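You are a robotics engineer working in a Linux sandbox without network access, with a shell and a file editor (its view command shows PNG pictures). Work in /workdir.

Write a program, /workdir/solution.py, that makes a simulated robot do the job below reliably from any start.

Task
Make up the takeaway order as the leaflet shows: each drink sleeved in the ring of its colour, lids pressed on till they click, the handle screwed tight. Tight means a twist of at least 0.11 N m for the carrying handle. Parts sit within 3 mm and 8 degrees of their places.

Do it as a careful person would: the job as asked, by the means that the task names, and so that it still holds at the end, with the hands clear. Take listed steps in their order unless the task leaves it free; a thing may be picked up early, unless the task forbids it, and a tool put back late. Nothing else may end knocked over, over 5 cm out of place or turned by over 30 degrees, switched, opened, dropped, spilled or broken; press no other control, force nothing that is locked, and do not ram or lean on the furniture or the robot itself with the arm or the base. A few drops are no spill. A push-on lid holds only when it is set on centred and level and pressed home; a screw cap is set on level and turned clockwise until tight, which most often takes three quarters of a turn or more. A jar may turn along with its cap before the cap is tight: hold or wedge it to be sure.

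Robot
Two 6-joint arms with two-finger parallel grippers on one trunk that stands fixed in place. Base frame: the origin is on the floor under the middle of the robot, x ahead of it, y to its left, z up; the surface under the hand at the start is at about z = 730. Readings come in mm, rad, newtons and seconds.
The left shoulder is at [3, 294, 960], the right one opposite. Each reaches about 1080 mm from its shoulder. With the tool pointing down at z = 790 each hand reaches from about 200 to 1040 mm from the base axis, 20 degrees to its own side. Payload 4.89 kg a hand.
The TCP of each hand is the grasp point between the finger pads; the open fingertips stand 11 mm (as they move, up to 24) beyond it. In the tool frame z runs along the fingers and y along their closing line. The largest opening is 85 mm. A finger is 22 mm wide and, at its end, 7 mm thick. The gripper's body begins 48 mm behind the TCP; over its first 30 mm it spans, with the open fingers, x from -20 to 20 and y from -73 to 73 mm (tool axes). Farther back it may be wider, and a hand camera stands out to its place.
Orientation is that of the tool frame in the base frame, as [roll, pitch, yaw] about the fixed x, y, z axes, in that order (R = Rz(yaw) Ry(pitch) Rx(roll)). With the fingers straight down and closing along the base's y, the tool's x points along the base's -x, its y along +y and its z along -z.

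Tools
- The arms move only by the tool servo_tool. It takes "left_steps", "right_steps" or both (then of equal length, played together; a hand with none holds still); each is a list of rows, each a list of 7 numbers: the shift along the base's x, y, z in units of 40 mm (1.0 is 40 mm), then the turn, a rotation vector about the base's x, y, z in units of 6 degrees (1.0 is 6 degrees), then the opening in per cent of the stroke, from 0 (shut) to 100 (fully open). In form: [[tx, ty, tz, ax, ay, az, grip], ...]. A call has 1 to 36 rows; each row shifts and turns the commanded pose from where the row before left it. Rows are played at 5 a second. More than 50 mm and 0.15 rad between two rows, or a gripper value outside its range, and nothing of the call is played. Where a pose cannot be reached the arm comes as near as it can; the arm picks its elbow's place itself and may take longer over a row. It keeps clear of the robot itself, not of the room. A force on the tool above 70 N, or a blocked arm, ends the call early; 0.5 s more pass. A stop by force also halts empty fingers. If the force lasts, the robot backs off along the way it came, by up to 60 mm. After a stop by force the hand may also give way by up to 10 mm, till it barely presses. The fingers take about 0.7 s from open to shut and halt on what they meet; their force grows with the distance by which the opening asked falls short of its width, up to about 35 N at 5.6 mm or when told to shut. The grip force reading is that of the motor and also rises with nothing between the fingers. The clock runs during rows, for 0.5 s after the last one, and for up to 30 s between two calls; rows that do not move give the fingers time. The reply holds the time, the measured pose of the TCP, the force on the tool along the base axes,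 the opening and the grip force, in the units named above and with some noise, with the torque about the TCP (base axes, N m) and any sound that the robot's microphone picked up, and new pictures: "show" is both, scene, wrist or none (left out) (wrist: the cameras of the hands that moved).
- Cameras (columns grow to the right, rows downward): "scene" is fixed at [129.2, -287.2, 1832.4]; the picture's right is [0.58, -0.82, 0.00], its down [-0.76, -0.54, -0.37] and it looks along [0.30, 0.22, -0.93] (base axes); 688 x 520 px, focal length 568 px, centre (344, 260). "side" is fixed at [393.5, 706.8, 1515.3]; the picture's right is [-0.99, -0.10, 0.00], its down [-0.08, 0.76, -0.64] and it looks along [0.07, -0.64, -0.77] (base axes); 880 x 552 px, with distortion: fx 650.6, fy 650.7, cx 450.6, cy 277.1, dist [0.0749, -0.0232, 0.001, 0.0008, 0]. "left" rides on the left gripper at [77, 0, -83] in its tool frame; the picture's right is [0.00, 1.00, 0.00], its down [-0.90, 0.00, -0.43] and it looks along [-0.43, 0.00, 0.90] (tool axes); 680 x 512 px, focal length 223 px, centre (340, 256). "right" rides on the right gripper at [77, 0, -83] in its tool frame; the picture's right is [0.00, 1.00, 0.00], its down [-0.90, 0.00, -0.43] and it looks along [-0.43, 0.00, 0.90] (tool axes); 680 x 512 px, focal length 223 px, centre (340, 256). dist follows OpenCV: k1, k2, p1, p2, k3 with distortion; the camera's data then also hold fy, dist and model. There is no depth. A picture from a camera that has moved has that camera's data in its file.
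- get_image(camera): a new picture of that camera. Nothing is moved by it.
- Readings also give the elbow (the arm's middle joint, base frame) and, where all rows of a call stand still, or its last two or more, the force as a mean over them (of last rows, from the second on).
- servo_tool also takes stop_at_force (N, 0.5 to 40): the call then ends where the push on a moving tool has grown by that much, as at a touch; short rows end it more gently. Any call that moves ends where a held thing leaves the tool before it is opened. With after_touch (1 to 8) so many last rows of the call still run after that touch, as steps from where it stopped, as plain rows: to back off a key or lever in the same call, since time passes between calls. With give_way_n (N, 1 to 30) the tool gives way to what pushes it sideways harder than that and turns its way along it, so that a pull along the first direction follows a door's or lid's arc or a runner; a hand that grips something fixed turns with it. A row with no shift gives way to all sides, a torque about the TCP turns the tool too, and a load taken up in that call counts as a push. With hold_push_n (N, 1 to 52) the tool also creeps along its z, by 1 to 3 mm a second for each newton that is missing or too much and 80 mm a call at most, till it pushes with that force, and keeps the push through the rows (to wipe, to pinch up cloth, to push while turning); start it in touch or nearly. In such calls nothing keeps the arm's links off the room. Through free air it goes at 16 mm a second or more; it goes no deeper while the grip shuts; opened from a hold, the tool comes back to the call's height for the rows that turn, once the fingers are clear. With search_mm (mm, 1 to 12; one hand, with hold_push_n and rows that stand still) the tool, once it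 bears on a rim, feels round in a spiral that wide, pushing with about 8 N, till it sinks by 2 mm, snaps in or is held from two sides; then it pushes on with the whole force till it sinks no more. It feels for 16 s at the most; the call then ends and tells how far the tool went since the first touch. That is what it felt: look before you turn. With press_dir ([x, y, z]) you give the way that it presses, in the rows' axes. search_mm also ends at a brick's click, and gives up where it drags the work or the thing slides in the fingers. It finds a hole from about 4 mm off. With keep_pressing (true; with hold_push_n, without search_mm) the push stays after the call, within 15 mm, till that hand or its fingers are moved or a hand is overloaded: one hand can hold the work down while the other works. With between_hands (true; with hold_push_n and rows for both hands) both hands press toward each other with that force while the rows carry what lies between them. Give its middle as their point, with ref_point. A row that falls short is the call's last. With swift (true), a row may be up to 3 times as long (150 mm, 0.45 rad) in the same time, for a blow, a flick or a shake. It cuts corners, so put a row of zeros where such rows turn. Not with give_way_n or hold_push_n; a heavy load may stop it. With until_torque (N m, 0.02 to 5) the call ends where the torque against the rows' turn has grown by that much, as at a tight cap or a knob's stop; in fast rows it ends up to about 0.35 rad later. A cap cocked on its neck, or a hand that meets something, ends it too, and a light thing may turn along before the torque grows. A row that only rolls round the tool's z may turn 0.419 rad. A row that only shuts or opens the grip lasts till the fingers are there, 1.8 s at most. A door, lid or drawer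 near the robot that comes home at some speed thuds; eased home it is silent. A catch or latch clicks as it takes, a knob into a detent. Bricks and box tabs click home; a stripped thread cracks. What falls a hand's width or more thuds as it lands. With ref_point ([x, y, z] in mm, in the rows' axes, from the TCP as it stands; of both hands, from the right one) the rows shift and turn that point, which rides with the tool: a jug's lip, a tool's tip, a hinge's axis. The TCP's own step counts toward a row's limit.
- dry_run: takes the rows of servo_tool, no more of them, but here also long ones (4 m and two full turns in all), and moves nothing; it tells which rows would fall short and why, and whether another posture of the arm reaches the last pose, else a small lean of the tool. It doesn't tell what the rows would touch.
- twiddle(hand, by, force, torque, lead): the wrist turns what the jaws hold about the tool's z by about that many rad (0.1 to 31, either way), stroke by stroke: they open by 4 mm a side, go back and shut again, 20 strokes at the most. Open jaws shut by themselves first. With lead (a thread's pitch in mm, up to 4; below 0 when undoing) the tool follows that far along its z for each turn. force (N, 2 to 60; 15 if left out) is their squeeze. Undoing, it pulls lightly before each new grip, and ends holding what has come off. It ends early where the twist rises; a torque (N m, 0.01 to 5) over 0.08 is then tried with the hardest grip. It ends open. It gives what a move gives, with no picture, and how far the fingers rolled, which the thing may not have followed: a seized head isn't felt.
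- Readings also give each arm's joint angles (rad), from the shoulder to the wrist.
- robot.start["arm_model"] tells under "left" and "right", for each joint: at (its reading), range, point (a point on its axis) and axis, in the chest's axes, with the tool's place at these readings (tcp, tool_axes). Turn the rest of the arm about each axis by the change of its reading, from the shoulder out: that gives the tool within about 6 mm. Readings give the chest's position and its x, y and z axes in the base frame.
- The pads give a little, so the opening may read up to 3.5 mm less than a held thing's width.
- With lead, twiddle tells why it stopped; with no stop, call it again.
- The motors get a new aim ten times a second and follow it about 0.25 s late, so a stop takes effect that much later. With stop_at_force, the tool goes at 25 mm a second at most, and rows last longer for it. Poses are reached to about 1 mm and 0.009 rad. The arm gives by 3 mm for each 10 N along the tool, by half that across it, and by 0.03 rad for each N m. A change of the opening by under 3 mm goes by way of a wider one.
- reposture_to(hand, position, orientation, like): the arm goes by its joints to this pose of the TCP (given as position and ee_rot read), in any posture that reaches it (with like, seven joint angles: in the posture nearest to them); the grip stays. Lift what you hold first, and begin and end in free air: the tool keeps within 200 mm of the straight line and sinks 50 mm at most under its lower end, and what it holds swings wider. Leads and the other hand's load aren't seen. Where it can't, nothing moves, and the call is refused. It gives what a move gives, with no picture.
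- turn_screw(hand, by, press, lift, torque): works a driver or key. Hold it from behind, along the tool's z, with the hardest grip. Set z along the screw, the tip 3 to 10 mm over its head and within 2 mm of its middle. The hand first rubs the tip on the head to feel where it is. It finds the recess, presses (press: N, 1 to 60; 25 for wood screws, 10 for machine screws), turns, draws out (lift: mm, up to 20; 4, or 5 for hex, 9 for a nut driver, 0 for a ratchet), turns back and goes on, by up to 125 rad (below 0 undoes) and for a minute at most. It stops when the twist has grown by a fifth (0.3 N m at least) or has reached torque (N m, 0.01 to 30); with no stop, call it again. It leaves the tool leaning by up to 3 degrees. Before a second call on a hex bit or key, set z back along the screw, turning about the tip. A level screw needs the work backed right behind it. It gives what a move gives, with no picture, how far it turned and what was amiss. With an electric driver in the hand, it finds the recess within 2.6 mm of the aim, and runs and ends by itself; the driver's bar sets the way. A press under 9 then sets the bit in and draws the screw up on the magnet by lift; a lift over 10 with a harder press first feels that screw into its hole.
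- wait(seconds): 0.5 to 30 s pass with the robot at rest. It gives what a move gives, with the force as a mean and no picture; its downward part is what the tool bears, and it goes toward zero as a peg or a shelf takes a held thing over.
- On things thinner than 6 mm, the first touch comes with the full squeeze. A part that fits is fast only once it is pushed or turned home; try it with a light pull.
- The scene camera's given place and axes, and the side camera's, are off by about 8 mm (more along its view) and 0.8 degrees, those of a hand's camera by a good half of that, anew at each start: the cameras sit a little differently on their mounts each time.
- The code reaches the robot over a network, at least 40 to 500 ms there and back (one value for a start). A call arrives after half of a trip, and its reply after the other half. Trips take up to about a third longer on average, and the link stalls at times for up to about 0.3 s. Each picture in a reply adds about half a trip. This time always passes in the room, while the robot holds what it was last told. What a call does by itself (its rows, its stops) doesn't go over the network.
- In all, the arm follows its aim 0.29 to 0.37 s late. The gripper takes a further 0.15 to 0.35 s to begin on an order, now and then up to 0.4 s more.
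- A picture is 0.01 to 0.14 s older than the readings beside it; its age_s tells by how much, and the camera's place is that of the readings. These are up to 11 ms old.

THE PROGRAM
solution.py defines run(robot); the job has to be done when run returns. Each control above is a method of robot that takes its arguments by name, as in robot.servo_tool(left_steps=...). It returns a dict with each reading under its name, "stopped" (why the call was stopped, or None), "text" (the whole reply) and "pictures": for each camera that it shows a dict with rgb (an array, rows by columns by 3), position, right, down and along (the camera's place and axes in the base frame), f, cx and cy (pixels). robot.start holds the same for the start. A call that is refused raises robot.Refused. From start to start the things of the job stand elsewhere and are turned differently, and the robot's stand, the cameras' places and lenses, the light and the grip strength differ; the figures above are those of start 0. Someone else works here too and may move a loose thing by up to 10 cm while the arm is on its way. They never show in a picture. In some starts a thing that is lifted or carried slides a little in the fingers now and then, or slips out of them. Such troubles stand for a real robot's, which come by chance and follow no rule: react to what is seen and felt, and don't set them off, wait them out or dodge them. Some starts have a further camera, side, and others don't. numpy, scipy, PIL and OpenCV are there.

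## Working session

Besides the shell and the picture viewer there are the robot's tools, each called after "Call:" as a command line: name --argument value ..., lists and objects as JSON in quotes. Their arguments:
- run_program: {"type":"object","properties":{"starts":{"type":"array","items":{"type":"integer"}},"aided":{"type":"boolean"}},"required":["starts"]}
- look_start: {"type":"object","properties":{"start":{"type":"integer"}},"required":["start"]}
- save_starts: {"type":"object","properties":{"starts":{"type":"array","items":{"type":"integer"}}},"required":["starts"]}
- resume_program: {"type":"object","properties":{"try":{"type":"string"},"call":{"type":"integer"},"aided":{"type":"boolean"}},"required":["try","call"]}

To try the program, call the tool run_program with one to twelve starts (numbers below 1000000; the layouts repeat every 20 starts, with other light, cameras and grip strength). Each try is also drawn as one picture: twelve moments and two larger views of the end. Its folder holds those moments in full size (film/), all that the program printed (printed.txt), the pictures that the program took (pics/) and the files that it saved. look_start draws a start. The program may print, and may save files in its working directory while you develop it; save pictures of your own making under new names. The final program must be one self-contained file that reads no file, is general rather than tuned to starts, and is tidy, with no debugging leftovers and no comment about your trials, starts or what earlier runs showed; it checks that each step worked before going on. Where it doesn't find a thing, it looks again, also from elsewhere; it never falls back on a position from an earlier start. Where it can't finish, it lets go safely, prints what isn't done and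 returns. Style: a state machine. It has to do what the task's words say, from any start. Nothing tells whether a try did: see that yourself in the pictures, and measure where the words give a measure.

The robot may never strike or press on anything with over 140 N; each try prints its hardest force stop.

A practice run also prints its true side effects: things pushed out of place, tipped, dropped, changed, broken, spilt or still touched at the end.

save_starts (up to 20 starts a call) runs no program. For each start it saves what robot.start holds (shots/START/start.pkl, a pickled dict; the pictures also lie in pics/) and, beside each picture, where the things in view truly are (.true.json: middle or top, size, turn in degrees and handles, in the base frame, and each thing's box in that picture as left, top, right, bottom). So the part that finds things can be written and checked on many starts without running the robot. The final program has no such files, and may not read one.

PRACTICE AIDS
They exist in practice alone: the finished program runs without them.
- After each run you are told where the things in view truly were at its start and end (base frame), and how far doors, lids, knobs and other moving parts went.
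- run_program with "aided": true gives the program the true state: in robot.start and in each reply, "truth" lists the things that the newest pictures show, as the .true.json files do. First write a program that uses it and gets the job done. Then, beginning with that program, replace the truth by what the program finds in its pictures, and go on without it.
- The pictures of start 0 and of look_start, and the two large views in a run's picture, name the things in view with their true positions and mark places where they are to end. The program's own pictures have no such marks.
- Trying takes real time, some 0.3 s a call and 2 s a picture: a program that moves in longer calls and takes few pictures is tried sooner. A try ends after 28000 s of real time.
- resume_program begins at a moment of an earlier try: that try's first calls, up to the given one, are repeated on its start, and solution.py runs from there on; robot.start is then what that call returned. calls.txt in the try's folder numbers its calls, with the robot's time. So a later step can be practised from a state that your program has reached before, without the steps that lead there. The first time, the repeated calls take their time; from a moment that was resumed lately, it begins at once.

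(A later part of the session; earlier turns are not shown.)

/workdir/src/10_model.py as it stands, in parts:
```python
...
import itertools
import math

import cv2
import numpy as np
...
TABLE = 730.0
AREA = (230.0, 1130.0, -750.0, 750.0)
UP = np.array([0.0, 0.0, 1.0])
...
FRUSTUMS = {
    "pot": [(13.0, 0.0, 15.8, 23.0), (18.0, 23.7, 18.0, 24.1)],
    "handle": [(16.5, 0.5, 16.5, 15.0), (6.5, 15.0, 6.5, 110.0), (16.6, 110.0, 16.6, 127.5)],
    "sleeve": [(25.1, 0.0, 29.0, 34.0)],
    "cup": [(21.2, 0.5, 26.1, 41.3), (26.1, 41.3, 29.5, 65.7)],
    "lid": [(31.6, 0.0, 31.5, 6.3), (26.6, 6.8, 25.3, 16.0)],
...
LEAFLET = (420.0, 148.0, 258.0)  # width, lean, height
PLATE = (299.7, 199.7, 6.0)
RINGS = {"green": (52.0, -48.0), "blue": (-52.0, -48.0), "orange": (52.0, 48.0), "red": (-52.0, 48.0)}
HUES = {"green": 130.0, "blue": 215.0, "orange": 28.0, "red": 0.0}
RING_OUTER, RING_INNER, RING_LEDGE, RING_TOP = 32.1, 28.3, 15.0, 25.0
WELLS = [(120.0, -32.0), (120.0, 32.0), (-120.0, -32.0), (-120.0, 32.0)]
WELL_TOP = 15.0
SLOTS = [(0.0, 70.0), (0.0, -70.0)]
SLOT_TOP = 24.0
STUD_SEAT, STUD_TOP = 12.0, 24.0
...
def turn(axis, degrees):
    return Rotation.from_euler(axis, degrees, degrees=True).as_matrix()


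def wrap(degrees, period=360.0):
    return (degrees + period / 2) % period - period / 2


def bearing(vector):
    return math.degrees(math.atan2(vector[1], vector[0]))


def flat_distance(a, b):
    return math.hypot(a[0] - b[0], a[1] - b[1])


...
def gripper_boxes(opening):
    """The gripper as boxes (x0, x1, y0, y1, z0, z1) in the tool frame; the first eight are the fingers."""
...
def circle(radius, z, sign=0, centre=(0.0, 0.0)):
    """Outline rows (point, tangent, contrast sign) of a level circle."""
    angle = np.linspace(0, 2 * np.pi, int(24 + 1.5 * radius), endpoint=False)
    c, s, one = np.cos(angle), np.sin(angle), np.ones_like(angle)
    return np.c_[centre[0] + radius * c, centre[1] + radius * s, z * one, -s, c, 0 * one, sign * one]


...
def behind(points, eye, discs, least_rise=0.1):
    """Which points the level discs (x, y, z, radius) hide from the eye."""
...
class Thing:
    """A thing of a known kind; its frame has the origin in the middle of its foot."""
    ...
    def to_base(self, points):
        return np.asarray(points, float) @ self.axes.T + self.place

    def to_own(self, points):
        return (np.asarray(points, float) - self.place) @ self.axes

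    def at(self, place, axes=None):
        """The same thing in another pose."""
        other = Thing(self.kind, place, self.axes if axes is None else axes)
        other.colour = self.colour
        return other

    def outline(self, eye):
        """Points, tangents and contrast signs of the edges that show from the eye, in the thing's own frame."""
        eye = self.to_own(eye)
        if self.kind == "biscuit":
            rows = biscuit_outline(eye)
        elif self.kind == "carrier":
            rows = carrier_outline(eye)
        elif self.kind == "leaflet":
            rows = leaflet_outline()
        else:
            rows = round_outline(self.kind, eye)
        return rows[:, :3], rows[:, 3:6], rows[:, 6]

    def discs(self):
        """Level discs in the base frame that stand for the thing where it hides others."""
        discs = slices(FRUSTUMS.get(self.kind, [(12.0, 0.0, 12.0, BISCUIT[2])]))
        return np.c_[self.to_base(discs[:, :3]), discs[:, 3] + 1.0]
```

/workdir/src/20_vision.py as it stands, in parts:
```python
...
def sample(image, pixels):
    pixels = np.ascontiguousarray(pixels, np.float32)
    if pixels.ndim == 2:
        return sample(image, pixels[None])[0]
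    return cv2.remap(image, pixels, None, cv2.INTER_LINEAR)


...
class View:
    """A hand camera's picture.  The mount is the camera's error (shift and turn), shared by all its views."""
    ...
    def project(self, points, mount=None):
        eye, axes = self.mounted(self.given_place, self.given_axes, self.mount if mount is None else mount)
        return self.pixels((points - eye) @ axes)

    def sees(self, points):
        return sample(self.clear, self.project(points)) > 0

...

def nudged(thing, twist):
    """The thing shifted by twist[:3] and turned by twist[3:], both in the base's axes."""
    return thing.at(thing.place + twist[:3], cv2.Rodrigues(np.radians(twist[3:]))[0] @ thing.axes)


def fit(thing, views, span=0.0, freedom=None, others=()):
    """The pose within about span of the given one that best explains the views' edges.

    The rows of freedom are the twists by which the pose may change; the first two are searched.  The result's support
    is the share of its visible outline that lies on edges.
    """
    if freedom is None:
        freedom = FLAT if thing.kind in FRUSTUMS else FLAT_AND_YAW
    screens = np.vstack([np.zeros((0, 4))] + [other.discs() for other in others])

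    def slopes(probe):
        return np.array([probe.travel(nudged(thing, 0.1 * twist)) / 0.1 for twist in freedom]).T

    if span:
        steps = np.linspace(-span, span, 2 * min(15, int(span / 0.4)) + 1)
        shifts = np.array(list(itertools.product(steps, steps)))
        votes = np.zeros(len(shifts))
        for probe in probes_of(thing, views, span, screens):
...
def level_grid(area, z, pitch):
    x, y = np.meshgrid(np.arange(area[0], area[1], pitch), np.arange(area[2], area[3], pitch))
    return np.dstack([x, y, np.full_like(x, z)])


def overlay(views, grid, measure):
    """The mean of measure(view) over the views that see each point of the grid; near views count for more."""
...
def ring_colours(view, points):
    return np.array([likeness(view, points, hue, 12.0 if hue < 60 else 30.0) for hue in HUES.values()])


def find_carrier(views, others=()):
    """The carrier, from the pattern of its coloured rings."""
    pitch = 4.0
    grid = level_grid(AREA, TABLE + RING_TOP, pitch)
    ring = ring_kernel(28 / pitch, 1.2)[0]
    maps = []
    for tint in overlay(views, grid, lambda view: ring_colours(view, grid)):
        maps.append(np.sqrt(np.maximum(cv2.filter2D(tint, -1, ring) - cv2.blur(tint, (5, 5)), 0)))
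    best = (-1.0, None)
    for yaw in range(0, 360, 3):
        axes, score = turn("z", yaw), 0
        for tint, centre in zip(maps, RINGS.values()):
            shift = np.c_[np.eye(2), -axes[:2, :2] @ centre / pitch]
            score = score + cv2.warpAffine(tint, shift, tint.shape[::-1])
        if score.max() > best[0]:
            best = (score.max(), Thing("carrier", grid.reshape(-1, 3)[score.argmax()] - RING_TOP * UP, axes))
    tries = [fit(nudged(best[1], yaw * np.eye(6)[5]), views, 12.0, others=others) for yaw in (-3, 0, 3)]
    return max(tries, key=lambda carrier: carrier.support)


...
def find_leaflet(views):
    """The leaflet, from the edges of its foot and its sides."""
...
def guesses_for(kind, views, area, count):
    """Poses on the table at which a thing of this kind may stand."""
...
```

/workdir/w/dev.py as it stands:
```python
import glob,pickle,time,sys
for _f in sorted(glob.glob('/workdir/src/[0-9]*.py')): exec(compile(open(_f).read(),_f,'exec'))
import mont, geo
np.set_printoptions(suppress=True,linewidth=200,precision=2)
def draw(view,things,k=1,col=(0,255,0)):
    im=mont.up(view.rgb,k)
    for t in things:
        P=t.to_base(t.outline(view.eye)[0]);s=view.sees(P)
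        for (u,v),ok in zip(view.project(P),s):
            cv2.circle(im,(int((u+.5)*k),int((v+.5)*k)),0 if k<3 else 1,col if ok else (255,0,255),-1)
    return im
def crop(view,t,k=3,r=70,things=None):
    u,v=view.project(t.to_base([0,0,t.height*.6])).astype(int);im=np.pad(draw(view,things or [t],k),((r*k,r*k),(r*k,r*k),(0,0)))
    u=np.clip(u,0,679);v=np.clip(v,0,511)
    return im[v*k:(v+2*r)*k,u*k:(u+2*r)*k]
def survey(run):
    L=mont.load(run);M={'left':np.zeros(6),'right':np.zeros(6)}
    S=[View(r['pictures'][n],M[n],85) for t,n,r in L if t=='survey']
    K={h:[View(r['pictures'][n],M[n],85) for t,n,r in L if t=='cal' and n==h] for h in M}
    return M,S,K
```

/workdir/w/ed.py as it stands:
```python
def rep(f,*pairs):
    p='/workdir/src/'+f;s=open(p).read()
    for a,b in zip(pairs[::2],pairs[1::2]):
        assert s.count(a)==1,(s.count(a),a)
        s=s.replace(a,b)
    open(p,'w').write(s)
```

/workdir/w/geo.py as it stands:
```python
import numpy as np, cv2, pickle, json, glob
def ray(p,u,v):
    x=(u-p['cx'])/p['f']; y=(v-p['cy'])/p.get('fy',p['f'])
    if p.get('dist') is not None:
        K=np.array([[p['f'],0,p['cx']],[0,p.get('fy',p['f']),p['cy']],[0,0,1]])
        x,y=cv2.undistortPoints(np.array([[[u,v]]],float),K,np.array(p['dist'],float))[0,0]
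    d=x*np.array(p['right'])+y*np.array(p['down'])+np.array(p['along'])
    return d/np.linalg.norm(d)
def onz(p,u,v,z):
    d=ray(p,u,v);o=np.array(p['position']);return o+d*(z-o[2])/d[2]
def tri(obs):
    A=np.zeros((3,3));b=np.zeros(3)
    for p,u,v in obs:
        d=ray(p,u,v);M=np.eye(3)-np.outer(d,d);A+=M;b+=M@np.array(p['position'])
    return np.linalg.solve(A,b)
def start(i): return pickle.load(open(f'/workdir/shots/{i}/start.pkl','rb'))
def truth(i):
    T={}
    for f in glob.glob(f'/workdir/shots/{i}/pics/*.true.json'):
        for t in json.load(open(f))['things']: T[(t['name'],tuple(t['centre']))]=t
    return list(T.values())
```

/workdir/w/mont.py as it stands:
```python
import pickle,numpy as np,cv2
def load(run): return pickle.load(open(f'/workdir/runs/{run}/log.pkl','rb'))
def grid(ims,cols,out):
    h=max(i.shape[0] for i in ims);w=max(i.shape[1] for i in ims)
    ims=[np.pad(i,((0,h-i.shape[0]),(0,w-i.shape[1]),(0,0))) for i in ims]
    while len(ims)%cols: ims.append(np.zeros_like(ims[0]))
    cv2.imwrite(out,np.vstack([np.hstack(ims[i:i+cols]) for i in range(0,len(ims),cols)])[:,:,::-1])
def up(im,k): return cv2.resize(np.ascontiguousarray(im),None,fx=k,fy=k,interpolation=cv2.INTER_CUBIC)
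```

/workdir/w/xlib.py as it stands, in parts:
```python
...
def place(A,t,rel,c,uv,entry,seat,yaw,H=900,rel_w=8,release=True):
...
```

```bash
cd /workdir/w && python3 - <<'E'
import geo,numpy as np,itertools,collections
N=collections.Counter()
for i in range(20):
    T=geo.truth(i)
    for t in T:N[t['name']]+=1
    d=lambda t:min(np.hypot(t['centre'][0]-60,t['centre'][1]-s*420) for s in(1,-1))
    P=[t for t in T if t['name']!='cup carrier'];c=[t for t in T if t['name']=='cup carrier'][0]
    P.sort(key=d)
    gap=min(np.hypot(*np.subtract(a['centre'],b['centre'])[:2]) for a,b in itertools.combinations(P,2) if 'bisc' not in a['name'] or 'bisc' not in b['name'])
    s=geo.start(i)
    print(i,len(T),c['centre'][:2],c['yaw'],[(t['centre'][:2],t['yaw']) for t in T if 'bisc' in t['name']][:1],'near %d'%d(P[0]),'far',[(t['name'].split()[-1],t['centre'][:2],int(d(t))) for t in P[-2:]],'gap %d'%gap, np.int_(s['left_position']),np.int_(s['right_position']))
print(N)
E
```

```text
0 16 [606.0, -57.0] -93.0 [([425.0, -62.0], -96.0)] near 344 far [('cup', [686.0, 146.0], 683), ('sleeve', [764.0, 326.0], 710)] gap 75 [646   7 986] [ 565 -428 1074]
1 16 [660.0, 25.0] -91.0 [([505.0, 117.0], -118.0)] near 422 far [('sleeve', [794.0, -282.0], 746), ('sleeve', [823.0, 504.0], 767)] gap 81 [ 544  133 1061] [ 619 -459 1060]
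2 16 [744.0, 69.0] -88.0 [([546.0, 128.0], -96.0)] near 472 far [('cup', [870.0, 380.0], 810), ('pot', [1014.0, 460.0], 954)] gap 72 [ 502  249 1030] [ 603 -205 1039]
3 16 [556.0, 33.0] -93.0 [([377.0, 50.0], -106.0)] near 307 far [('sleeve', [732.0, -331.0], 677), ('lid', [764.0, 368.0], 705)] gap 82 [ 571  169 1072] [ 647 -336 1014]
4 16 [635.0, 10.0] -87.0 [([421.0, 95.0], -59.0)] near 368 far [('pot', [739.0, -257.0], 698), ('cup', [742.0, 240.0], 705)] gap 82 [ 620  196 1017] [ 615 -379 1016]
5 16 [595.0, 80.0] -90.0 [([412.0, 115.0], -86.0)] near 399 far [('sleeve', [698.0, -256.0], 658), ('cup', [842.0, -179.0], 818)] gap 84 [ 519  211 1043] [ 700 -385 1022]
6 16 [633.0, -17.0] -90.0 [([468.0, -41.0], -98.0)] near 441 far [('pot', [776.0, -65.0], 799), ('sleeve', [863.0, -299.0], 812)] gap 108 [ 539  150 1017] [ 606 -320  975]
7 16 [712.0, -47.0] -100.0 [([490.0, -66.0], -88.0)] near 512 far [('sleeve', [875.0, -317.0], 821), ('sleeve', [891.0, -458.0], 831)] gap 78 [ 538  155 1073] [ 547 -308 1065]
8 16 [574.0, 38.0] -88.0 [([392.0, 64.0], -81.0)] near 325 far [('cup', [636.0, -192.0], 619), ('pot', [753.0, -277.0], 707)] gap 82 [643 347 984] [ 621 -190 1068]
9 16 [695.0, 30.0] -90.0 [([490.0, 87.0], -89.0)] near 480 far [('sleeve', [817.0, -174.0], 795), ('cup', [993.0, 327.0], 937)] gap 100 [ 541  144 1040] [ 609 -347  982]
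10 16 [672.0, 21.0] -89.0 [([520.0, 19.0], -84.0)] near 473 far [('cup', [828.0, -5.0], 872), ('pot', [952.0, 278.0], 903)] gap 97 [710 205 971] [ 504 -335 1025]
11 16 [741.0, -16.0] -81.0 [([485.0, -7.0], -86.0)] near 465 far [('cup', [862.0, 280.0], 814), ('cup', [945.0, -348.0], 887)] gap 70 [ 691  262 1002] [ 547 -344 1071]
12 16 [746.0, 126.0] 97.0 [([530.0, 70.0], -90.0)] near 451 far [('cup', [864.0, 419.0], 804), ('sleeve', [810.0, -87.0], 820)] gap 80 [592 277 966] [ 639 -247 1050]
13 16 [595.0, -20.0] -90.0 [([395.0, 75.0], -70.0)] near 364 far [('cup', [731.0, 258.0], 690), ('sleeve', [862.0, -234.0], 823)] gap 83 [ 584  106 1068] [ 554 -297 1041]
14 16 [585.0, 78.0] -91.0 [([426.0, 67.0], -99.0)] near 313 far [('cup', [765.0, -163.0], 750), ('pot', [729.0, -17.0], 781)] gap 95 [ 633  263 1062] [ 605 -229  994]
15 16 [629.0, 20.0] -93.0 [([433.0, 136.0], -81.0)] near 358 far [('sleeve', [662.0, -194.0], 643), ('pot', [825.0, -171.0], 804)] gap 99 [ 595  244 1046] [ 664 -419  995]
16 16 [566.0, -4.0] -91.0 [([361.0, 90.0], -92.0)] near 316 far [('sleeve', [760.0, -383.0], 700), ('cup', [767.0, 234.0], 731)] gap 87 [551  98 978] [ 605 -349 1004]
17 16 [695.0, -20.0] -90.0 [([513.0, 54.0], -80.0)] near 418 far [('pot', [816.0, -248.0], 775), ('sleeve', [853.0, 429.0], 793)] gap 95 [ 662  220 1042] [ 585 -336 1031]
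18 16 [743.0, 78.0] -92.0 [([578.0, 188.0], -94.0)] near 485 far [('cup', [942.0, -200.0], 909), ('pot', [986.0, -316.0], 931)] gap 83 [610 197 985] [ 675 -385 1045]
19 16 [645.0, -20.0] -90.0 [([451.0, 59.0], -64.0)] near 409 far [('cup', [797.0, -364.0], 739), ('cup', [819.0, 351.0], 762)] gap 92 [541 146 991] [ 619 -441 1015]
Counter({'cup sleeve': 80, 'cream pot': 80, 'wrapped biscuit': 40, 'cup carrier': 20, 'espresso cup': 20, 'decaf cup': 20, 'macchiato cup': 20, 'mocha cup': 20, 'sip lid': 20})
```

```bash
cd /workdir && ls runs/007_start0/pics | head -14; cat runs/007_start0/pics/$(ls runs/007_start0/pics | grep left.json | sed -n 3p); echo; ls runs/006_start22/pics | head -30 | tr '\n' ' '; du -sh runs; df -h . | tail -1; cd w; python3 - <<'E'
import geo,mont
mont.grid([geo.start(i)['pictures']['scene']['rgb'] for i in (2,9,18,12)],2,'a.png')
E
```

```text
000_left.json
000_left.png
000_right.json
000_right.png
000_scene.json
000_scene.png
000_side.json
000_side.png
004_left.json
004_left.png
016_left.json
016_left.png
020_left.json
020_left.png
{"position": [346.9, -53.9, 913.4], "right": [0.0955, 0.9954, 0.0046], "down": [0.8966, -0.0881, 0.4341], "along": [0.4325, -0.0373, -0.9009], "f": 223.0, "cx": 340.0, "cy": 256.0, "age_s": 0.107}
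000_left.json 000_left.png 000_right.json 000_right.png 000_scene.json 000_scene.png 000_side.json 000_side.png 001_left.json 001_left.png 001_right.json 001_right.png 002_left.json 002_left.png 002_right.json 002_right.png 003_left.json 003_left.png 003_right.json 003_right.png 005_left.json 005_left.png 005_right.json 005_right.png 006_left.json 006_left.png 006_right.json 006_right.png 007_left.json 007_left.png 569M	runs
/dev/vda        252G  2.1G   80G   3% /
```

View /workdir/w/a.png

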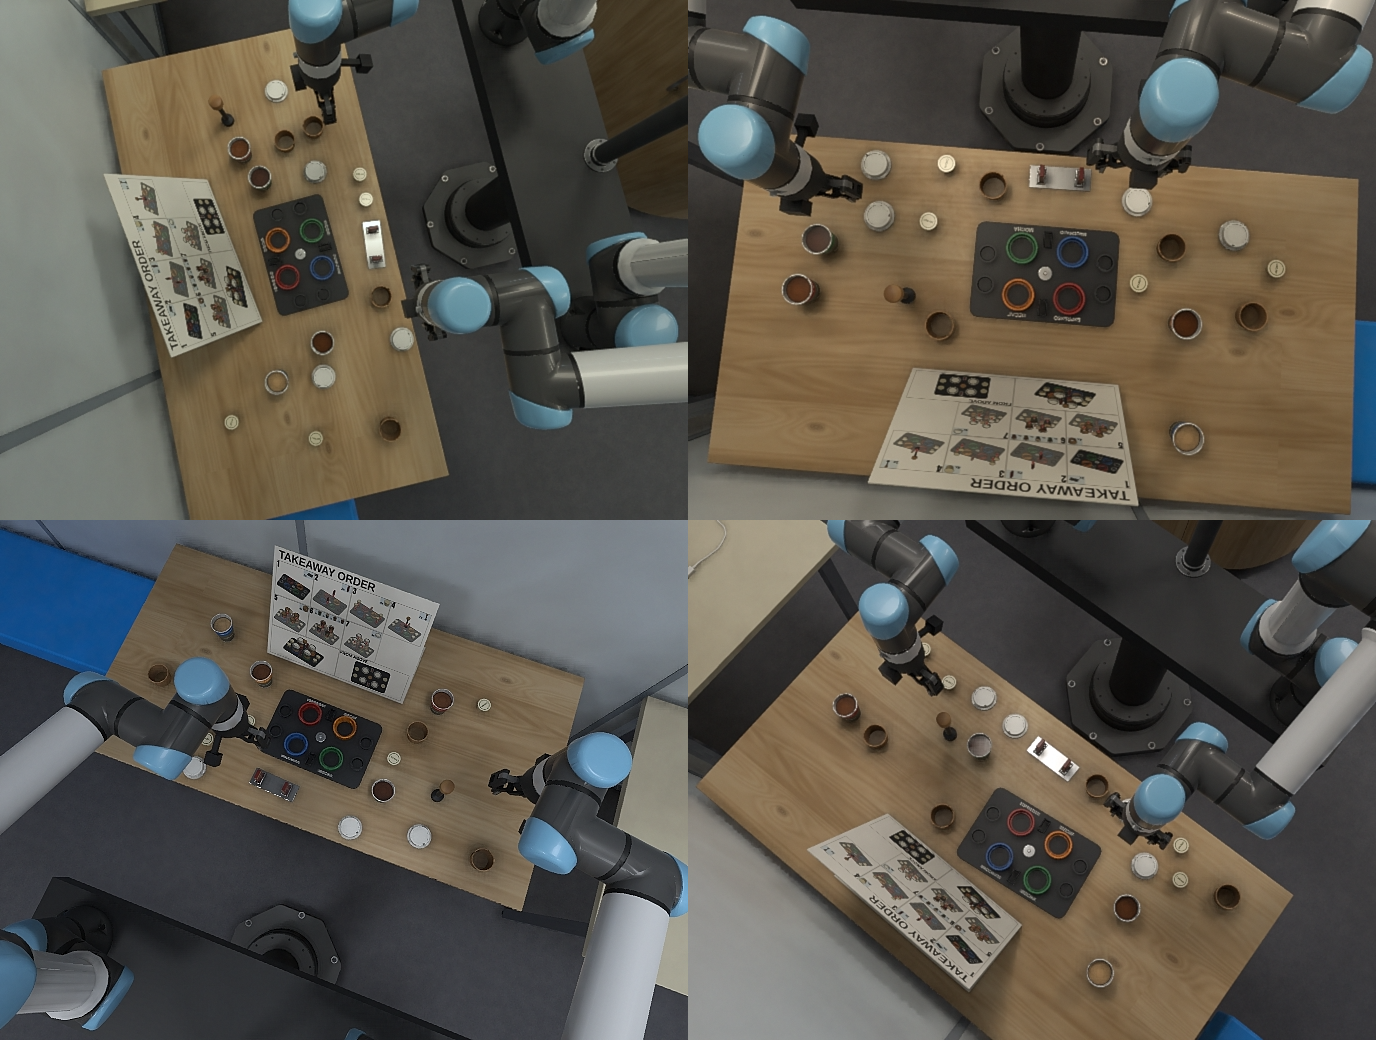

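```bash
cd /workdir && cp src/30_arm.py w/old_30_arm.py && cat > src/30_arm.py <<'E'
# ---------------------------------------------------------------------------------------------------------------------
# Moving
# ---------------------------------------------------------------------------------------------------------------------

STROKE = 85.0
FINGERS_DOWN = np.diag([-1.0, 1.0, -1.0])
ROWS_PER_CALL = 36
BRISK, STEADY, GENTLE = 45.0, 30.0, 12.0  # mm a row


class Trouble(Exception):
    """A step did not go as planned."""


class Pose(NamedTuple):
    """A pose of the TCP.

    At yaw 0 the camera is on the robot's side of the fingers.  At pitch 0 the fingers point down; with more they point
    away from the camera's side.
    """

    place: np.ndarray
    yaw: float = 0.0
    pitch: float = 0.0

    @property
    def axes(self):
        return turn("z", self.yaw) @ turn("y", -self.pitch) @ FINGERS_DOWN

    def shifted(self, shift):
        return self._replace(place=self.place + shift)

    def at_height(self, z):
        return self.shifted((z - self.place[2]) * UP)


class Arm:
    """One arm with its gripper and its camera."""

    def __init__(self, robot, name):
        self.robot, self.name = robot, name
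        self.side = 1 if name == "left" else -1
        self.mount = np.zeros(6)
        self.heard = ""
        self.read(robot.start)
        self.grip = STROKE
        model = robot.start["arm_model"][name]
        joints = np.array(model["point"] + [model["tcp"]], float) + robot.start["chest position"]
        hinges = np.array(model["axis"], float)
        self.root = joints[0]
        self.offset = abs((joints[5] - joints[0]) @ hinges[1])
        self.length = sum(np.linalg.norm(np.cross(joints[k + 1] - joints[k], hinges[1])) for k in (2, 3))
        self.wrist, self.hand = (abs((joints[7] - joints[5]) @ hinges[k]) for k in (5, 6))

    def read(self, reply):
        self.reply = reply
        self.place = np.array(reply[f"{self.name}_position"], float)
        self.axes = Rotation.from_euler("xyz", reply[f"{self.name}_ee_rot"]).as_matrix()
        self.opening = float(reply[f"{self.name}_grip_width"])
        self.heard += str(reply.get("heard", ""))

    def heading(self, place):
        """The direction in which the arm points with its hand there; also the middle of the wrist's range of yaw."""
        slant = math.asin(min(1.0, self.offset / flat_distance(place, self.root)))
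        return bearing(place - self.root) + self.side * math.degrees(slant)

    def spare_reach(self, pose):
        """How much farther the arm could stretch in a pose."""
        pointing = pose.axes[:, 2]
        wrist = pose.place - self.hand * pointing
        plane = turn("z", self.heading(wrist))
        link = np.cross(pointing, plane[:, 1])
        out, _, up = (wrist - self.wrist * link / np.linalg.norm(link) - self.root) @ plane
        return self.length - math.hypot(out, up)

    @property
    def pose(self):
        heading = self.heading(self.place)
        yaw = heading + wrap(bearing(-self.axes[:, 0]) - heading)
        return Pose(self.place, yaw, -math.degrees(math.asin(self.axes[2, 0])))

    def row(self, shift=(0, 0, 0), swing=(0, 0, 0)):
        return [*(float(v) / 40 for v in shift), *(float(v) / 6 for v in swing), float(100 * self.grip / STROKE)]

    def rows(self, poses, step=BRISK):
        """Rows that lead from the measured pose through the poses."""
        start, axes, rows = self.pose, self.axes, []
        for goal in poses:
            shift, swing = goal.place - start.place, math.hypot(goal.yaw - start.yaw, goal.pitch - start.pitch)
            count = max(1, math.ceil(np.linalg.norm(shift) / step), math.ceil(swing / 8.0))
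            for share in np.arange(1, count + 1) / count:
                following = Pose(*(a + share * (b - a) for a, b in zip(start, goal))).axes
                rows.append(self.row(shift / count, Rotation.from_matrix(following @ axes.T).as_rotvec(degrees=True)))
                axes = following
            start = goal
        return rows

    def play(self, rows, **options):
        return play({self: rows}, **options)

    def follow(self, poses, step=BRISK, **options):
        stopped = self.play(self.rows(poses, step), **options)
        if stopped:
            raise Trouble(stopped)

    def trim(self, pose, tolerance=0.45):
        """Correct the arm's own scatter in free air."""
        for _ in range(8):
            if flat_distance(pose.place, self.place) < tolerance and abs(pose.place[2] - self.place[2]) < 1.2:
                return
            self.follow([pose], GENTLE)

    def sink(self, depth, force=3.0):
        """Go straight down by depth at the most, and tell whether the push grew by force on the way."""
        count = min(ROWS_PER_CALL, math.ceil(depth))
        stopped = self.play([self.row(-depth / count * UP)] * count, stop_at_force=force)
        if stopped and "left the tool" in stopped:
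            raise Trouble(stopped)
        return stopped is not None

    def set_grip(self, opening):
        self.grip = float(np.clip(opening, 0.0, STROKE))
        self.play([self.row()] * 2)

    def look(self):
        self.play([self.row()], show="wrist")
        pictures = self.reply.get("pictures") or {}
        if self.name not in pictures:
            pictures = self.robot.get_image(camera=self.name)["pictures"]
        return View(pictures[self.name], self.mount, self.opening)


def play(rows, **options):
    """Play each arm's rows until they end or something stops them, and return the reason for a stop."""
    robot = next(iter(rows)).robot
    count = max(map(len, rows.values()))
    rows = {arm: own + [arm.row()] * (count - len(own)) for arm, own in rows.items()}
    for first in range(0, count, ROWS_PER_CALL):
        steps = {f"{arm.name}_steps": own[first:first + ROWS_PER_CALL] for arm, own in rows.items()}
        try:
            reply = robot.servo_tool(**steps, **options)
        except robot.Refused as refusal:
            raise Trouble(f"a move was refused: {refusal}") from refusal
        for arm in rows:
            arm.read(reply)
        if "out of reach" in reply["text"]:
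            raise Trouble("an arm fell short of its aim")
        if reply["stopped"]:
            return reply["stopped"]
    return None


E
cat > src/40_scene.py <<'E'
# ---------------------------------------------------------------------------------------------------------------------
# What is on the table
# ---------------------------------------------------------------------------------------------------------------------


class Handling(NamedTuple):
    """How a kind of part is recognised, held and put in."""

    least_support: float  # in the pictures from afar
    width: float  # between the pads
    tip: float  # height of the fingertips above its foot
    entry: float  # height of its foot where it can first touch its berth
    seat: float  # height of its foot at rest in its berth


PARTS = {
    "biscuit": Handling(0.50, 10.0, 30.0, SLOT_TOP, 7.0),
    "pot": Handling(0.52, 36.0, 14.0, WELL_TOP, 7.0),
    "handle": Handling(0.60, 33.5, 110.0, STUD_TOP, 15.6),
    "sleeve": Handling(0.50, 58.0, 18.0, RING_TOP, RING_LEDGE),
    "cup": Handling(0.42, 58.0, 48.0, 49.0, 7.0),
    "lid": Handling(0.62, 53.0, 7.0, 73.0, 69.0),
}
CARRIER_SUPPORT = 0.45
LEAFLET_SUPPORT = 0.35
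CLOSE_SUPPORT = 0.6


class Berth:
    """A place on the carrier; part is the thing that sits there, in the carrier's frame."""

    def __init__(self, kind, spot, name, colour=None):
        self.kind, self.spot, self.name, self.colour = kind, np.array([*spot, 0.0]), name, colour
        self.part = None


def leaflet_order():
    berths = [Berth("biscuit", spot, f"biscuit in slot {k}") for k, spot in enumerate(SLOTS, 1)]
    berths += [Berth("pot", spot, f"cream pot in well {k}") for k, spot in enumerate(WELLS, 1)]
    berths += [Berth("handle", (0.0, 0.0), "handle screwed tight")]
    for kind in ("sleeve", "cup", "lid"):
        berths += [Berth(kind, spot, f"{kind} at the {colour} ring", colour if kind == "cup" else None)
                   for colour, spot in RINGS.items()]
    return berths


def gripper_points(opening):
    """Points that fill the near and far faces of the gripper's boxes."""
    points = []
    for x0, x1, y0, y1, z0, z1 in gripper_boxes(opening):
        xs, ys = (np.linspace(low, high, 2 + int((high - low) / 12)) for low, high in ((x0, x1), (y0, y1)))
        box = np.array(list(itertools.product(xs, ys, (z0, z1))))
        if x1 == y1:  # The wrist is round.
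            box[:, :2] *= x1 / np.maximum(x1, np.linalg.norm(box[:, :2], axis=1, keepdims=True))
        points.append(box)
    return np.vstack(points)


def clearances(points, discs):
    """The distance of each point from the nearest disc, taken as solid down to the table; negative inside."""
    aside = np.hypot(points[:, 0:1] - discs[:, 0], points[:, 1:2] - discs[:, 1]) - discs[:, 3]
    above = points[:, 2:3] - discs[:, 2]
    gaps = np.where((aside > 0) & (above > 0), np.hypot(aside, above), np.maximum(aside, above))
    return gaps.min(axis=1, initial=np.inf)


class Scene:
    """Where things are, as last seen."""

    def __init__(self):
        self.carrier = self.leaflet = None
        self.loose = []
        self.seen = []
        self.berths = leaflet_order()

    def open_berths(self, kind=None):
        return [berth for berth in self.berths if berth.part is None and kind in (None, berth.kind)]

    def seated(self, apart_from=None):
        return [berth.part.out_of(self.carrier) for berth in self.berths if berth.part and berth is not apart_from]

    def others(self, part=None):
        return [other for other in self.loose if other is not part] + self.seated()

    def goal(self, berth):
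        """The berth's part as it will sit; a cup is centred on its sleeve and a lid on its cup."""
        below = [other.part.place for other in self.berths if other.part and np.array_equal(other.spot, berth.spot)]
        x, y, _ = below[-1] if below else berth.spot
        return Thing(berth.kind, (x, y, PARTS[berth.kind].seat)).out_of(self.carrier)

    def on_open_table(self, place):
        x, y, _ = self.leaflet.to_own(place)
        on_carrier = (np.abs(self.carrier.to_own(place)[:2]) < np.array(PLATE[:2]) / 2).all()
        return not on_carrier and not (x > 0 and abs(y) < LEAFLET[0] / 2)

    def track_carrier(self, views, search=False):
        """Update the carrier's pose, and tell whether the views show it."""
        found = [fit(self.carrier, views, 6.0, others=self.others())] if self.carrier else []
        if search:
            found.append(find_carrier(views))
        carrier = max(found, key=lambda thing: thing.support)
        if carrier.support >= CARRIER_SUPPORT:
            self.carrier = carrier
        return self.carrier is carrier

    def take_stock(self, views):
        """Find the parts that are not yet in the carrier."""
        found = []
        for kind, handling in PARTS.items():
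            wanted = len(self.open_berths(kind))
            for guesses in guesses_for(kind, views, AREA, wanted + 10) if wanted else []:
                if self.on_open_table(guesses[0].place):
                    near = nearest(views, guesses[0].place, 6)
                    part = max((fit(guess, near, 4.0) for guess in guesses), key=lambda thing: thing.support)
                    if part.support >= handling.least_support:
                        found.append(part)
        self.loose = []
        for part in sorted(found, key=lambda thing: PARTS[thing.kind].least_support - thing.support):
            apart = all(flat_distance(part.place, other.place) > 0.8 * (part.radius + other.radius)
                        for other in self.loose)
            if apart and len(self.stock(part.kind)) < len(self.open_berths(part.kind)):
                self.loose.append(part)
        self.seen += self.loose
        cups, colours = self.stock("cup"), [berth.colour for berth in self.open_berths("cup")]
        if cups:
            bands = [band_colours(cup, nearest(views, cup.place, 6), self.others(cup)) for cup in cups]
            match = [[band[colour] for colour in colours] for band in bands]
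            for row, column in zip(*linear_sum_assignment(match, maximize=True)):
                cups[row].colour = colours[column]

    def stock(self, kind):
        return [part for part in self.loose if part.kind == kind]

    def missing(self):
        return [kind for kind in PARTS if len(self.stock(kind)) < len(self.open_berths(kind))]

    def replace(self, old, new):
        """Note that a loose part has moved, gone (new is None) or come (old is None)."""
        self.loose = [part for part in self.loose + [new] if part is not old and part is not None]

    def obstacles(self, apart_from=None):
        """Discs for all that the hand must keep off; the room behind the leaflet counts as solid."""
        half, lean, height = LEAFLET[0] / 2, LEAFLET[1], LEAFLET[2]
        slope = [(x + 12.0, y, height * min(1.0, x / lean))
                 for x in np.arange(0.0, 2 * lean, 14.0) for y in np.linspace(6.0 - half, half - 6.0, 24)]
        rings = [(*spot, RING_TOP) for spot in RINGS.values()]
        return np.vstack([np.c_[self.leaflet.to_base(slope), np.full(len(slope), 12.0)],
                          np.c_[self.carrier.to_base(rings), np.full(len(rings), RING_OUTER)]]
                         + [other.discs() for other in self.others(apart_from)])

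    def skyline(self):
        """The height above which all but the leaflet is passed safely."""
        return 20.0 + max([TABLE + FRUSTUMS["cup"][-1][3]] + [part.place[2] + part.height for part in self.others()])

    def before_leaflet(self, pose):
        """The pose, drawn back if it is level with the leaflet or behind it."""
        return pose.shifted(-max(0.0, self.leaflet.to_own(pose.place)[0] + 30.0) * self.leaflet.axes[:, 0])

    def free_spots(self, apart_from=None):
        """Spots on the table, which is known to lie between the things seen on it, and the room around each."""
        corners = np.array([thing.place[:2] for thing in self.seen + [self.carrier]], np.float32)
        hull = cv2.convexHull(corners)
        spots = np.array([spot for spot in level_grid(AREA, TABLE, 15.0).reshape(-1, 3)
                          if cv2.pointPolygonTest(hull, (float(spot[0]), float(spot[1])), False) >= 0])
        racks = [(*thing.place, 45.0) for thing in self.seen if thing.kind == "biscuit"]
        room = clearances(spots - 100 * UP, np.vstack([self.obstacles(apart_from)] + racks))
        beside_carrier = (np.abs(self.carrier.to_own(spots)[:, :2]) - np.array(PLATE[:2]) / 2).max(axis=1)
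        return spots, np.minimum(room, beside_carrier)


E
cd w && python3 - <<'E'
from ed import rep
rep('10_model.py','import math\n','import math\nfrom typing import NamedTuple\n',
'''    def outline(self, eye):
        """Points''','''    def into(self, frame):
        """The same thing, given in the frame of something that has a place and axes."""
        return self.at((self.place - frame.place) @ frame.axes, frame.axes.T @ self.axes)

    def out_of(self, frame):
        """The reverse of into."""
        return self.at(frame.place + frame.axes @ self.place, frame.axes @ self.axes)

    def outline(self, eye):
        """Points''')
rep('20_vision.py','''def find_carrier(views, others=()):''','''def band_colours(cup, views, others):
    """How strongly the band round a cup shows each of the rings' colours."""
    points = cup.to_base(np.vstack([circle(26.1 + 0.14 * (z - 41.3), z)[:, :3] for z in (45, 49, 53, 57, 61)]))
    outward = (points - cup.place) * [1, 1, 0] / cup.radius
    total = np.full(len(HUES), 1e-6)
    for view in views:
        sight = view.eye - points
        facing = (outward * sight).sum(axis=1) / np.linalg.norm(sight, axis=1)
        shown = (facing > 0.35) & view.sees(points) & ~behind(points, view.eye, screens_of(others))
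        total += ring_colours(view, points) @ shown
    return dict(zip(HUES, total / total.sum()))


def find_carrier(views):''','''views, 12.0, others=others) for yaw''','''views, 12.0) for yaw''',
'''    screens = np.vstack([np.zeros((0, 4))] + [other.discs() for other in others])
''','''    screens = screens_of(others)
''','''def nudged(thing, twist):''','''def screens_of(things):
    return np.vstack([np.zeros((0, 4))] + [thing.discs() for thing in things])


def nearest(views, place, count):
    """The views that look at a place from nearest."""
    return sorted(views, key=lambda view: flat_distance(view.eye + 190 * view.given_axes[:, 2], place))[:count]


def nudged(thing, twist):''')
E
cat > t6.py <<'E'
from dev import *
CAL=pickle.load(open('cals.pkl','rb'))
NM={'mocha':'green','macchiato':'blue','decaf':'orange','espresso':'red'}
for s in range(20,30):
    M,S,K=survey(f'006_start{s}');m,cp,ca,lp,la=CAL[s];T=geo.truth(s%20)
    c0=find_carrier(S).support
    for h in M: M[h][:]=m[h]
    t0=time.time();sc=Scene();sc.carrier=Thing('carrier',cp,ca);sc.leaflet=find_leaflet(S);sc.take_stock(S)
    print(s,'c0 %.2f lf %.2f'%(c0,sc.leaflet.support),sc.missing(),[round(min(p.support for p in sc.stock(k)),2) for k in PARTS],round(time.time()-t0),end=' ')
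    for p in sc.loose:
        d,x=min((flat_distance(p.place,x['centre']),x['name']) for x in T)
        if p.kind!='lid' and p.kind!='handle' and (d>4 or not x.endswith(p.kind)): print('BAD',p.kind,p.place)
        if p.kind=='cup':
            b=band_colours(p,nearest(S,p.place,6),sc.others(p));print(p.colour[0],'ok' if NM[x.split()[0]]==p.colour else 'WRONG','%.2f'%b[p.colour],end=' ')
    print()
E
python3 t6.py
```

```text
20 c0 0.41 lf 0.71 [] [0.73, 0.85, 0.98, 0.67, 0.84, 0.87] 10 o ok 0.92 b ok 0.98 r ok 0.72 g ok 0.99 
21 c0 0.50 lf 0.83 [] [0.73, 0.91, 0.97, 0.77, 0.85, 0.86] 9 b ok 0.99 o ok 0.89 g ok 1.00 r ok 0.71 
22 c0 0.63 lf 0.80 [] [0.62, 0.69, 0.96, 0.71, 0.7, 0.81] 9 b ok 0.99 o ok 0.90 r ok 0.70 g ok 1.00 
23 c0 0.65 lf 0.65 [] [0.62, 0.76, 0.98, 0.73, 0.84, 0.8] 9 b ok 0.99 r ok 0.71 g ok 1.00 o ok 0.90 
24 c0 0.43 lf 0.71 [] [0.65, 0.74, 0.95, 0.67, 0.66, 0.79] 9 b ok 0.99 o ok 0.90 r ok 0.70 g ok 1.00 
25 c0 0.44 lf 0.72 [] [0.75, 0.85, 0.94, 0.76, 0.91, 0.79] 9 r ok 0.74 g ok 1.00 b ok 0.99 o ok 0.92 
26 c0 0.50 lf 0.72 [] [0.61, 0.8, 0.92, 0.64, 0.61, 0.85] 9 o ok 0.93 b ok 0.98 r ok 0.53 g ok 0.97 
27 c0 0.55 lf 0.77 [] [0.61, 0.82, 0.97, 0.71, 0.66, 0.82] 9 r ok 0.69 g ok 0.99 b ok 0.99 o ok 0.88 
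28 c0 0.65 lf 0.62 ['pot', 'sleeve', 'cup', 'lid'] [0.78, 0.77, 0.97, 0.74, 0.8, 0.77] 8 o ok 0.93 r ok 0.71 g ok 1.00 
29 c0 0.33 lf 0.68 [] [0.61, 0.78, 0.94, 0.69, 0.6, 0.84] 9 o ok 0.90 b ok 0.99 r ok 0.69 g ok 1.00 
```

```bash
cd /workdir/w && cat > t7.py <<'E'
from dev import *
CAL=pickle.load(open('cals.pkl','rb'));ims=[]
for s in range(20,30):
    M,S,K=survey(f'006_start{s}');m,cp,ca,lp,la=CAL[s]
    for h in M: M[h][:]=m[h]
    l=find_leaflet(S);c=fit(Thing('carrier',cp,ca),S,4);print(s,l.place,'%.1f %.2f'%(l.yaw,l.support),lp,c.to_own(l.place),'%.2f'%c.support)
    if s==28: ims=[draw(S[k],[l]) for k in (0,1,2,3)]
mont.grid(ims,2,'a.png')
E
python3 t7.py
```

```text
20 [813.85  -9.09 730.  ] -1.4 0.71 [813.85  -9.09 730.  ] [-59.27 205.22   0.  ] 0.98
21 [848.95  61.62 730.  ] 5.8 0.83 [848.95  61.62 730.  ] [-39.07 187.86   0.  ] 0.97
22 [918.62  17.5  730.  ] 9.2 0.80 [918.62  17.5  730.  ] [ 59.09 171.95   0.  ] 0.93
23 [737.02 -38.55 730.  ] 3.1 0.65 [737.02 -38.55 730.  ] [ 62.07 184.48   0.  ] 0.98
24 [795.3   13.08 730.  ] -0.1 0.71 [795.3   13.08 730.  ] [  5.77 160.24   0.  ] 0.93
25 [776.6  150.43 730.  ] -4.5 0.72 [776.6  150.43 730.  ] [-70.89 181.14   0.  ] 0.98
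26 [838.5  -11.65 730.  ] 0.2 0.72 [838.5  -11.65 730.  ] [ -3.86 204.97   0.  ] 0.96
27 [898.81 -38.91 730.  ] -3.8 0.77 [898.81 -38.91 730.  ] [-38.61 182.44   0.  ] 0.96
28 [291.44 446.2  730.  ] -0.0 0.62 [291.44 446.2  730.  ] [-419.82 -265.91    0.  ] 0.98
29 [910.26 -13.22 730.  ] -0.2 0.68 [910.26 -13.22 730.  ] [ 43.74 215.65   0.  ] 0.91
```

View /workdir/w/a.png

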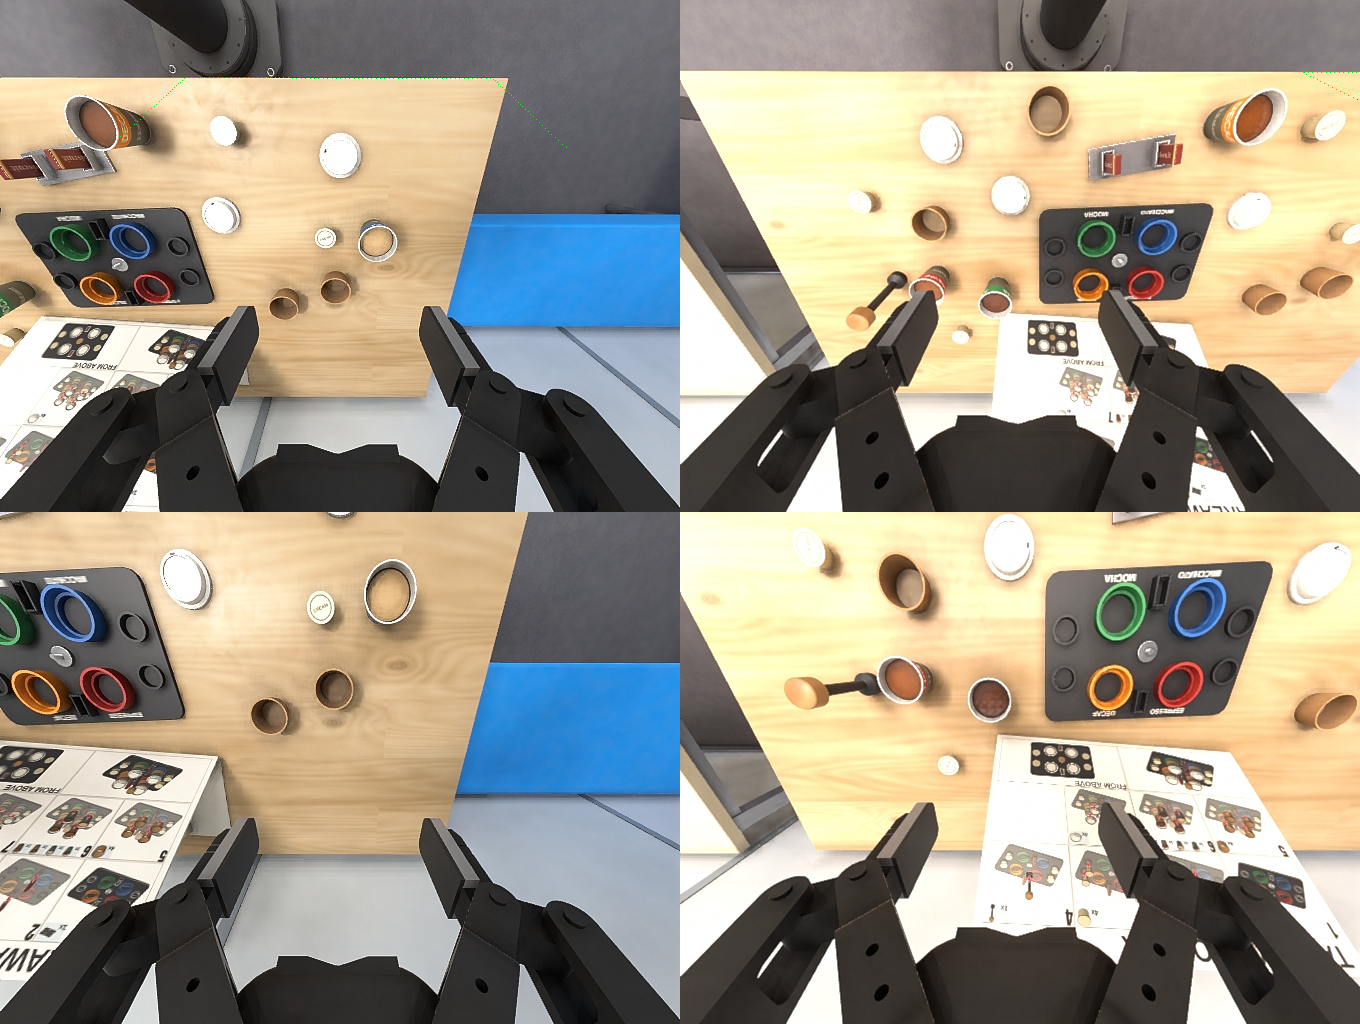

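```bash
cd /workdir/w && cat > t7.py <<'E'
from dev import *
CAL=pickle.load(open('cals.pkl','rb'));ims=[]
for s in (20,22,23,29):
    M,S,K=survey(f'006_start{s}');m,cp,ca,lp,la=CAL[s]
    for h in M: M[h][:]=m[h]
    l=Thing('leaflet',lp,la)
    y,z=np.meshgrid(np.arange(250,-250,-1.),np.arange(280,-20,-1.))
    G=l.to_base(np.dstack([z*148/258,y,z]))
    im=np.moveaxis(overlay(S,G,lambda v:np.moveaxis(sample(v.rgb,v.project(G)),-1,0)),0,-1).astype(np.uint8)
    ims.append(im)
    d=(im.mean(2)<.5*np.median(im)).astype(np.uint8);d[:190]=0;d[:,:250]=0;d[278:]=0;d[:,455:]=0
    n,lab,st,_=cv2.connectedComponentsWithStats(d);x,y0,w,h,_=st[1+st[1:,4].argmax()];print(250-x+.5,250-x-w+.5,280-y0+.5,280-y0-h+.5)
mont.grid(ims,2,'a.png')
E
python3 t7.py
```

```text
-51.5 -149.5 70.5 12.5
-53.5 -150.5 68.5 11.5
-52.5 -150.5 70.5 12.5
-53.5 -147.5 55.5 25.5
```

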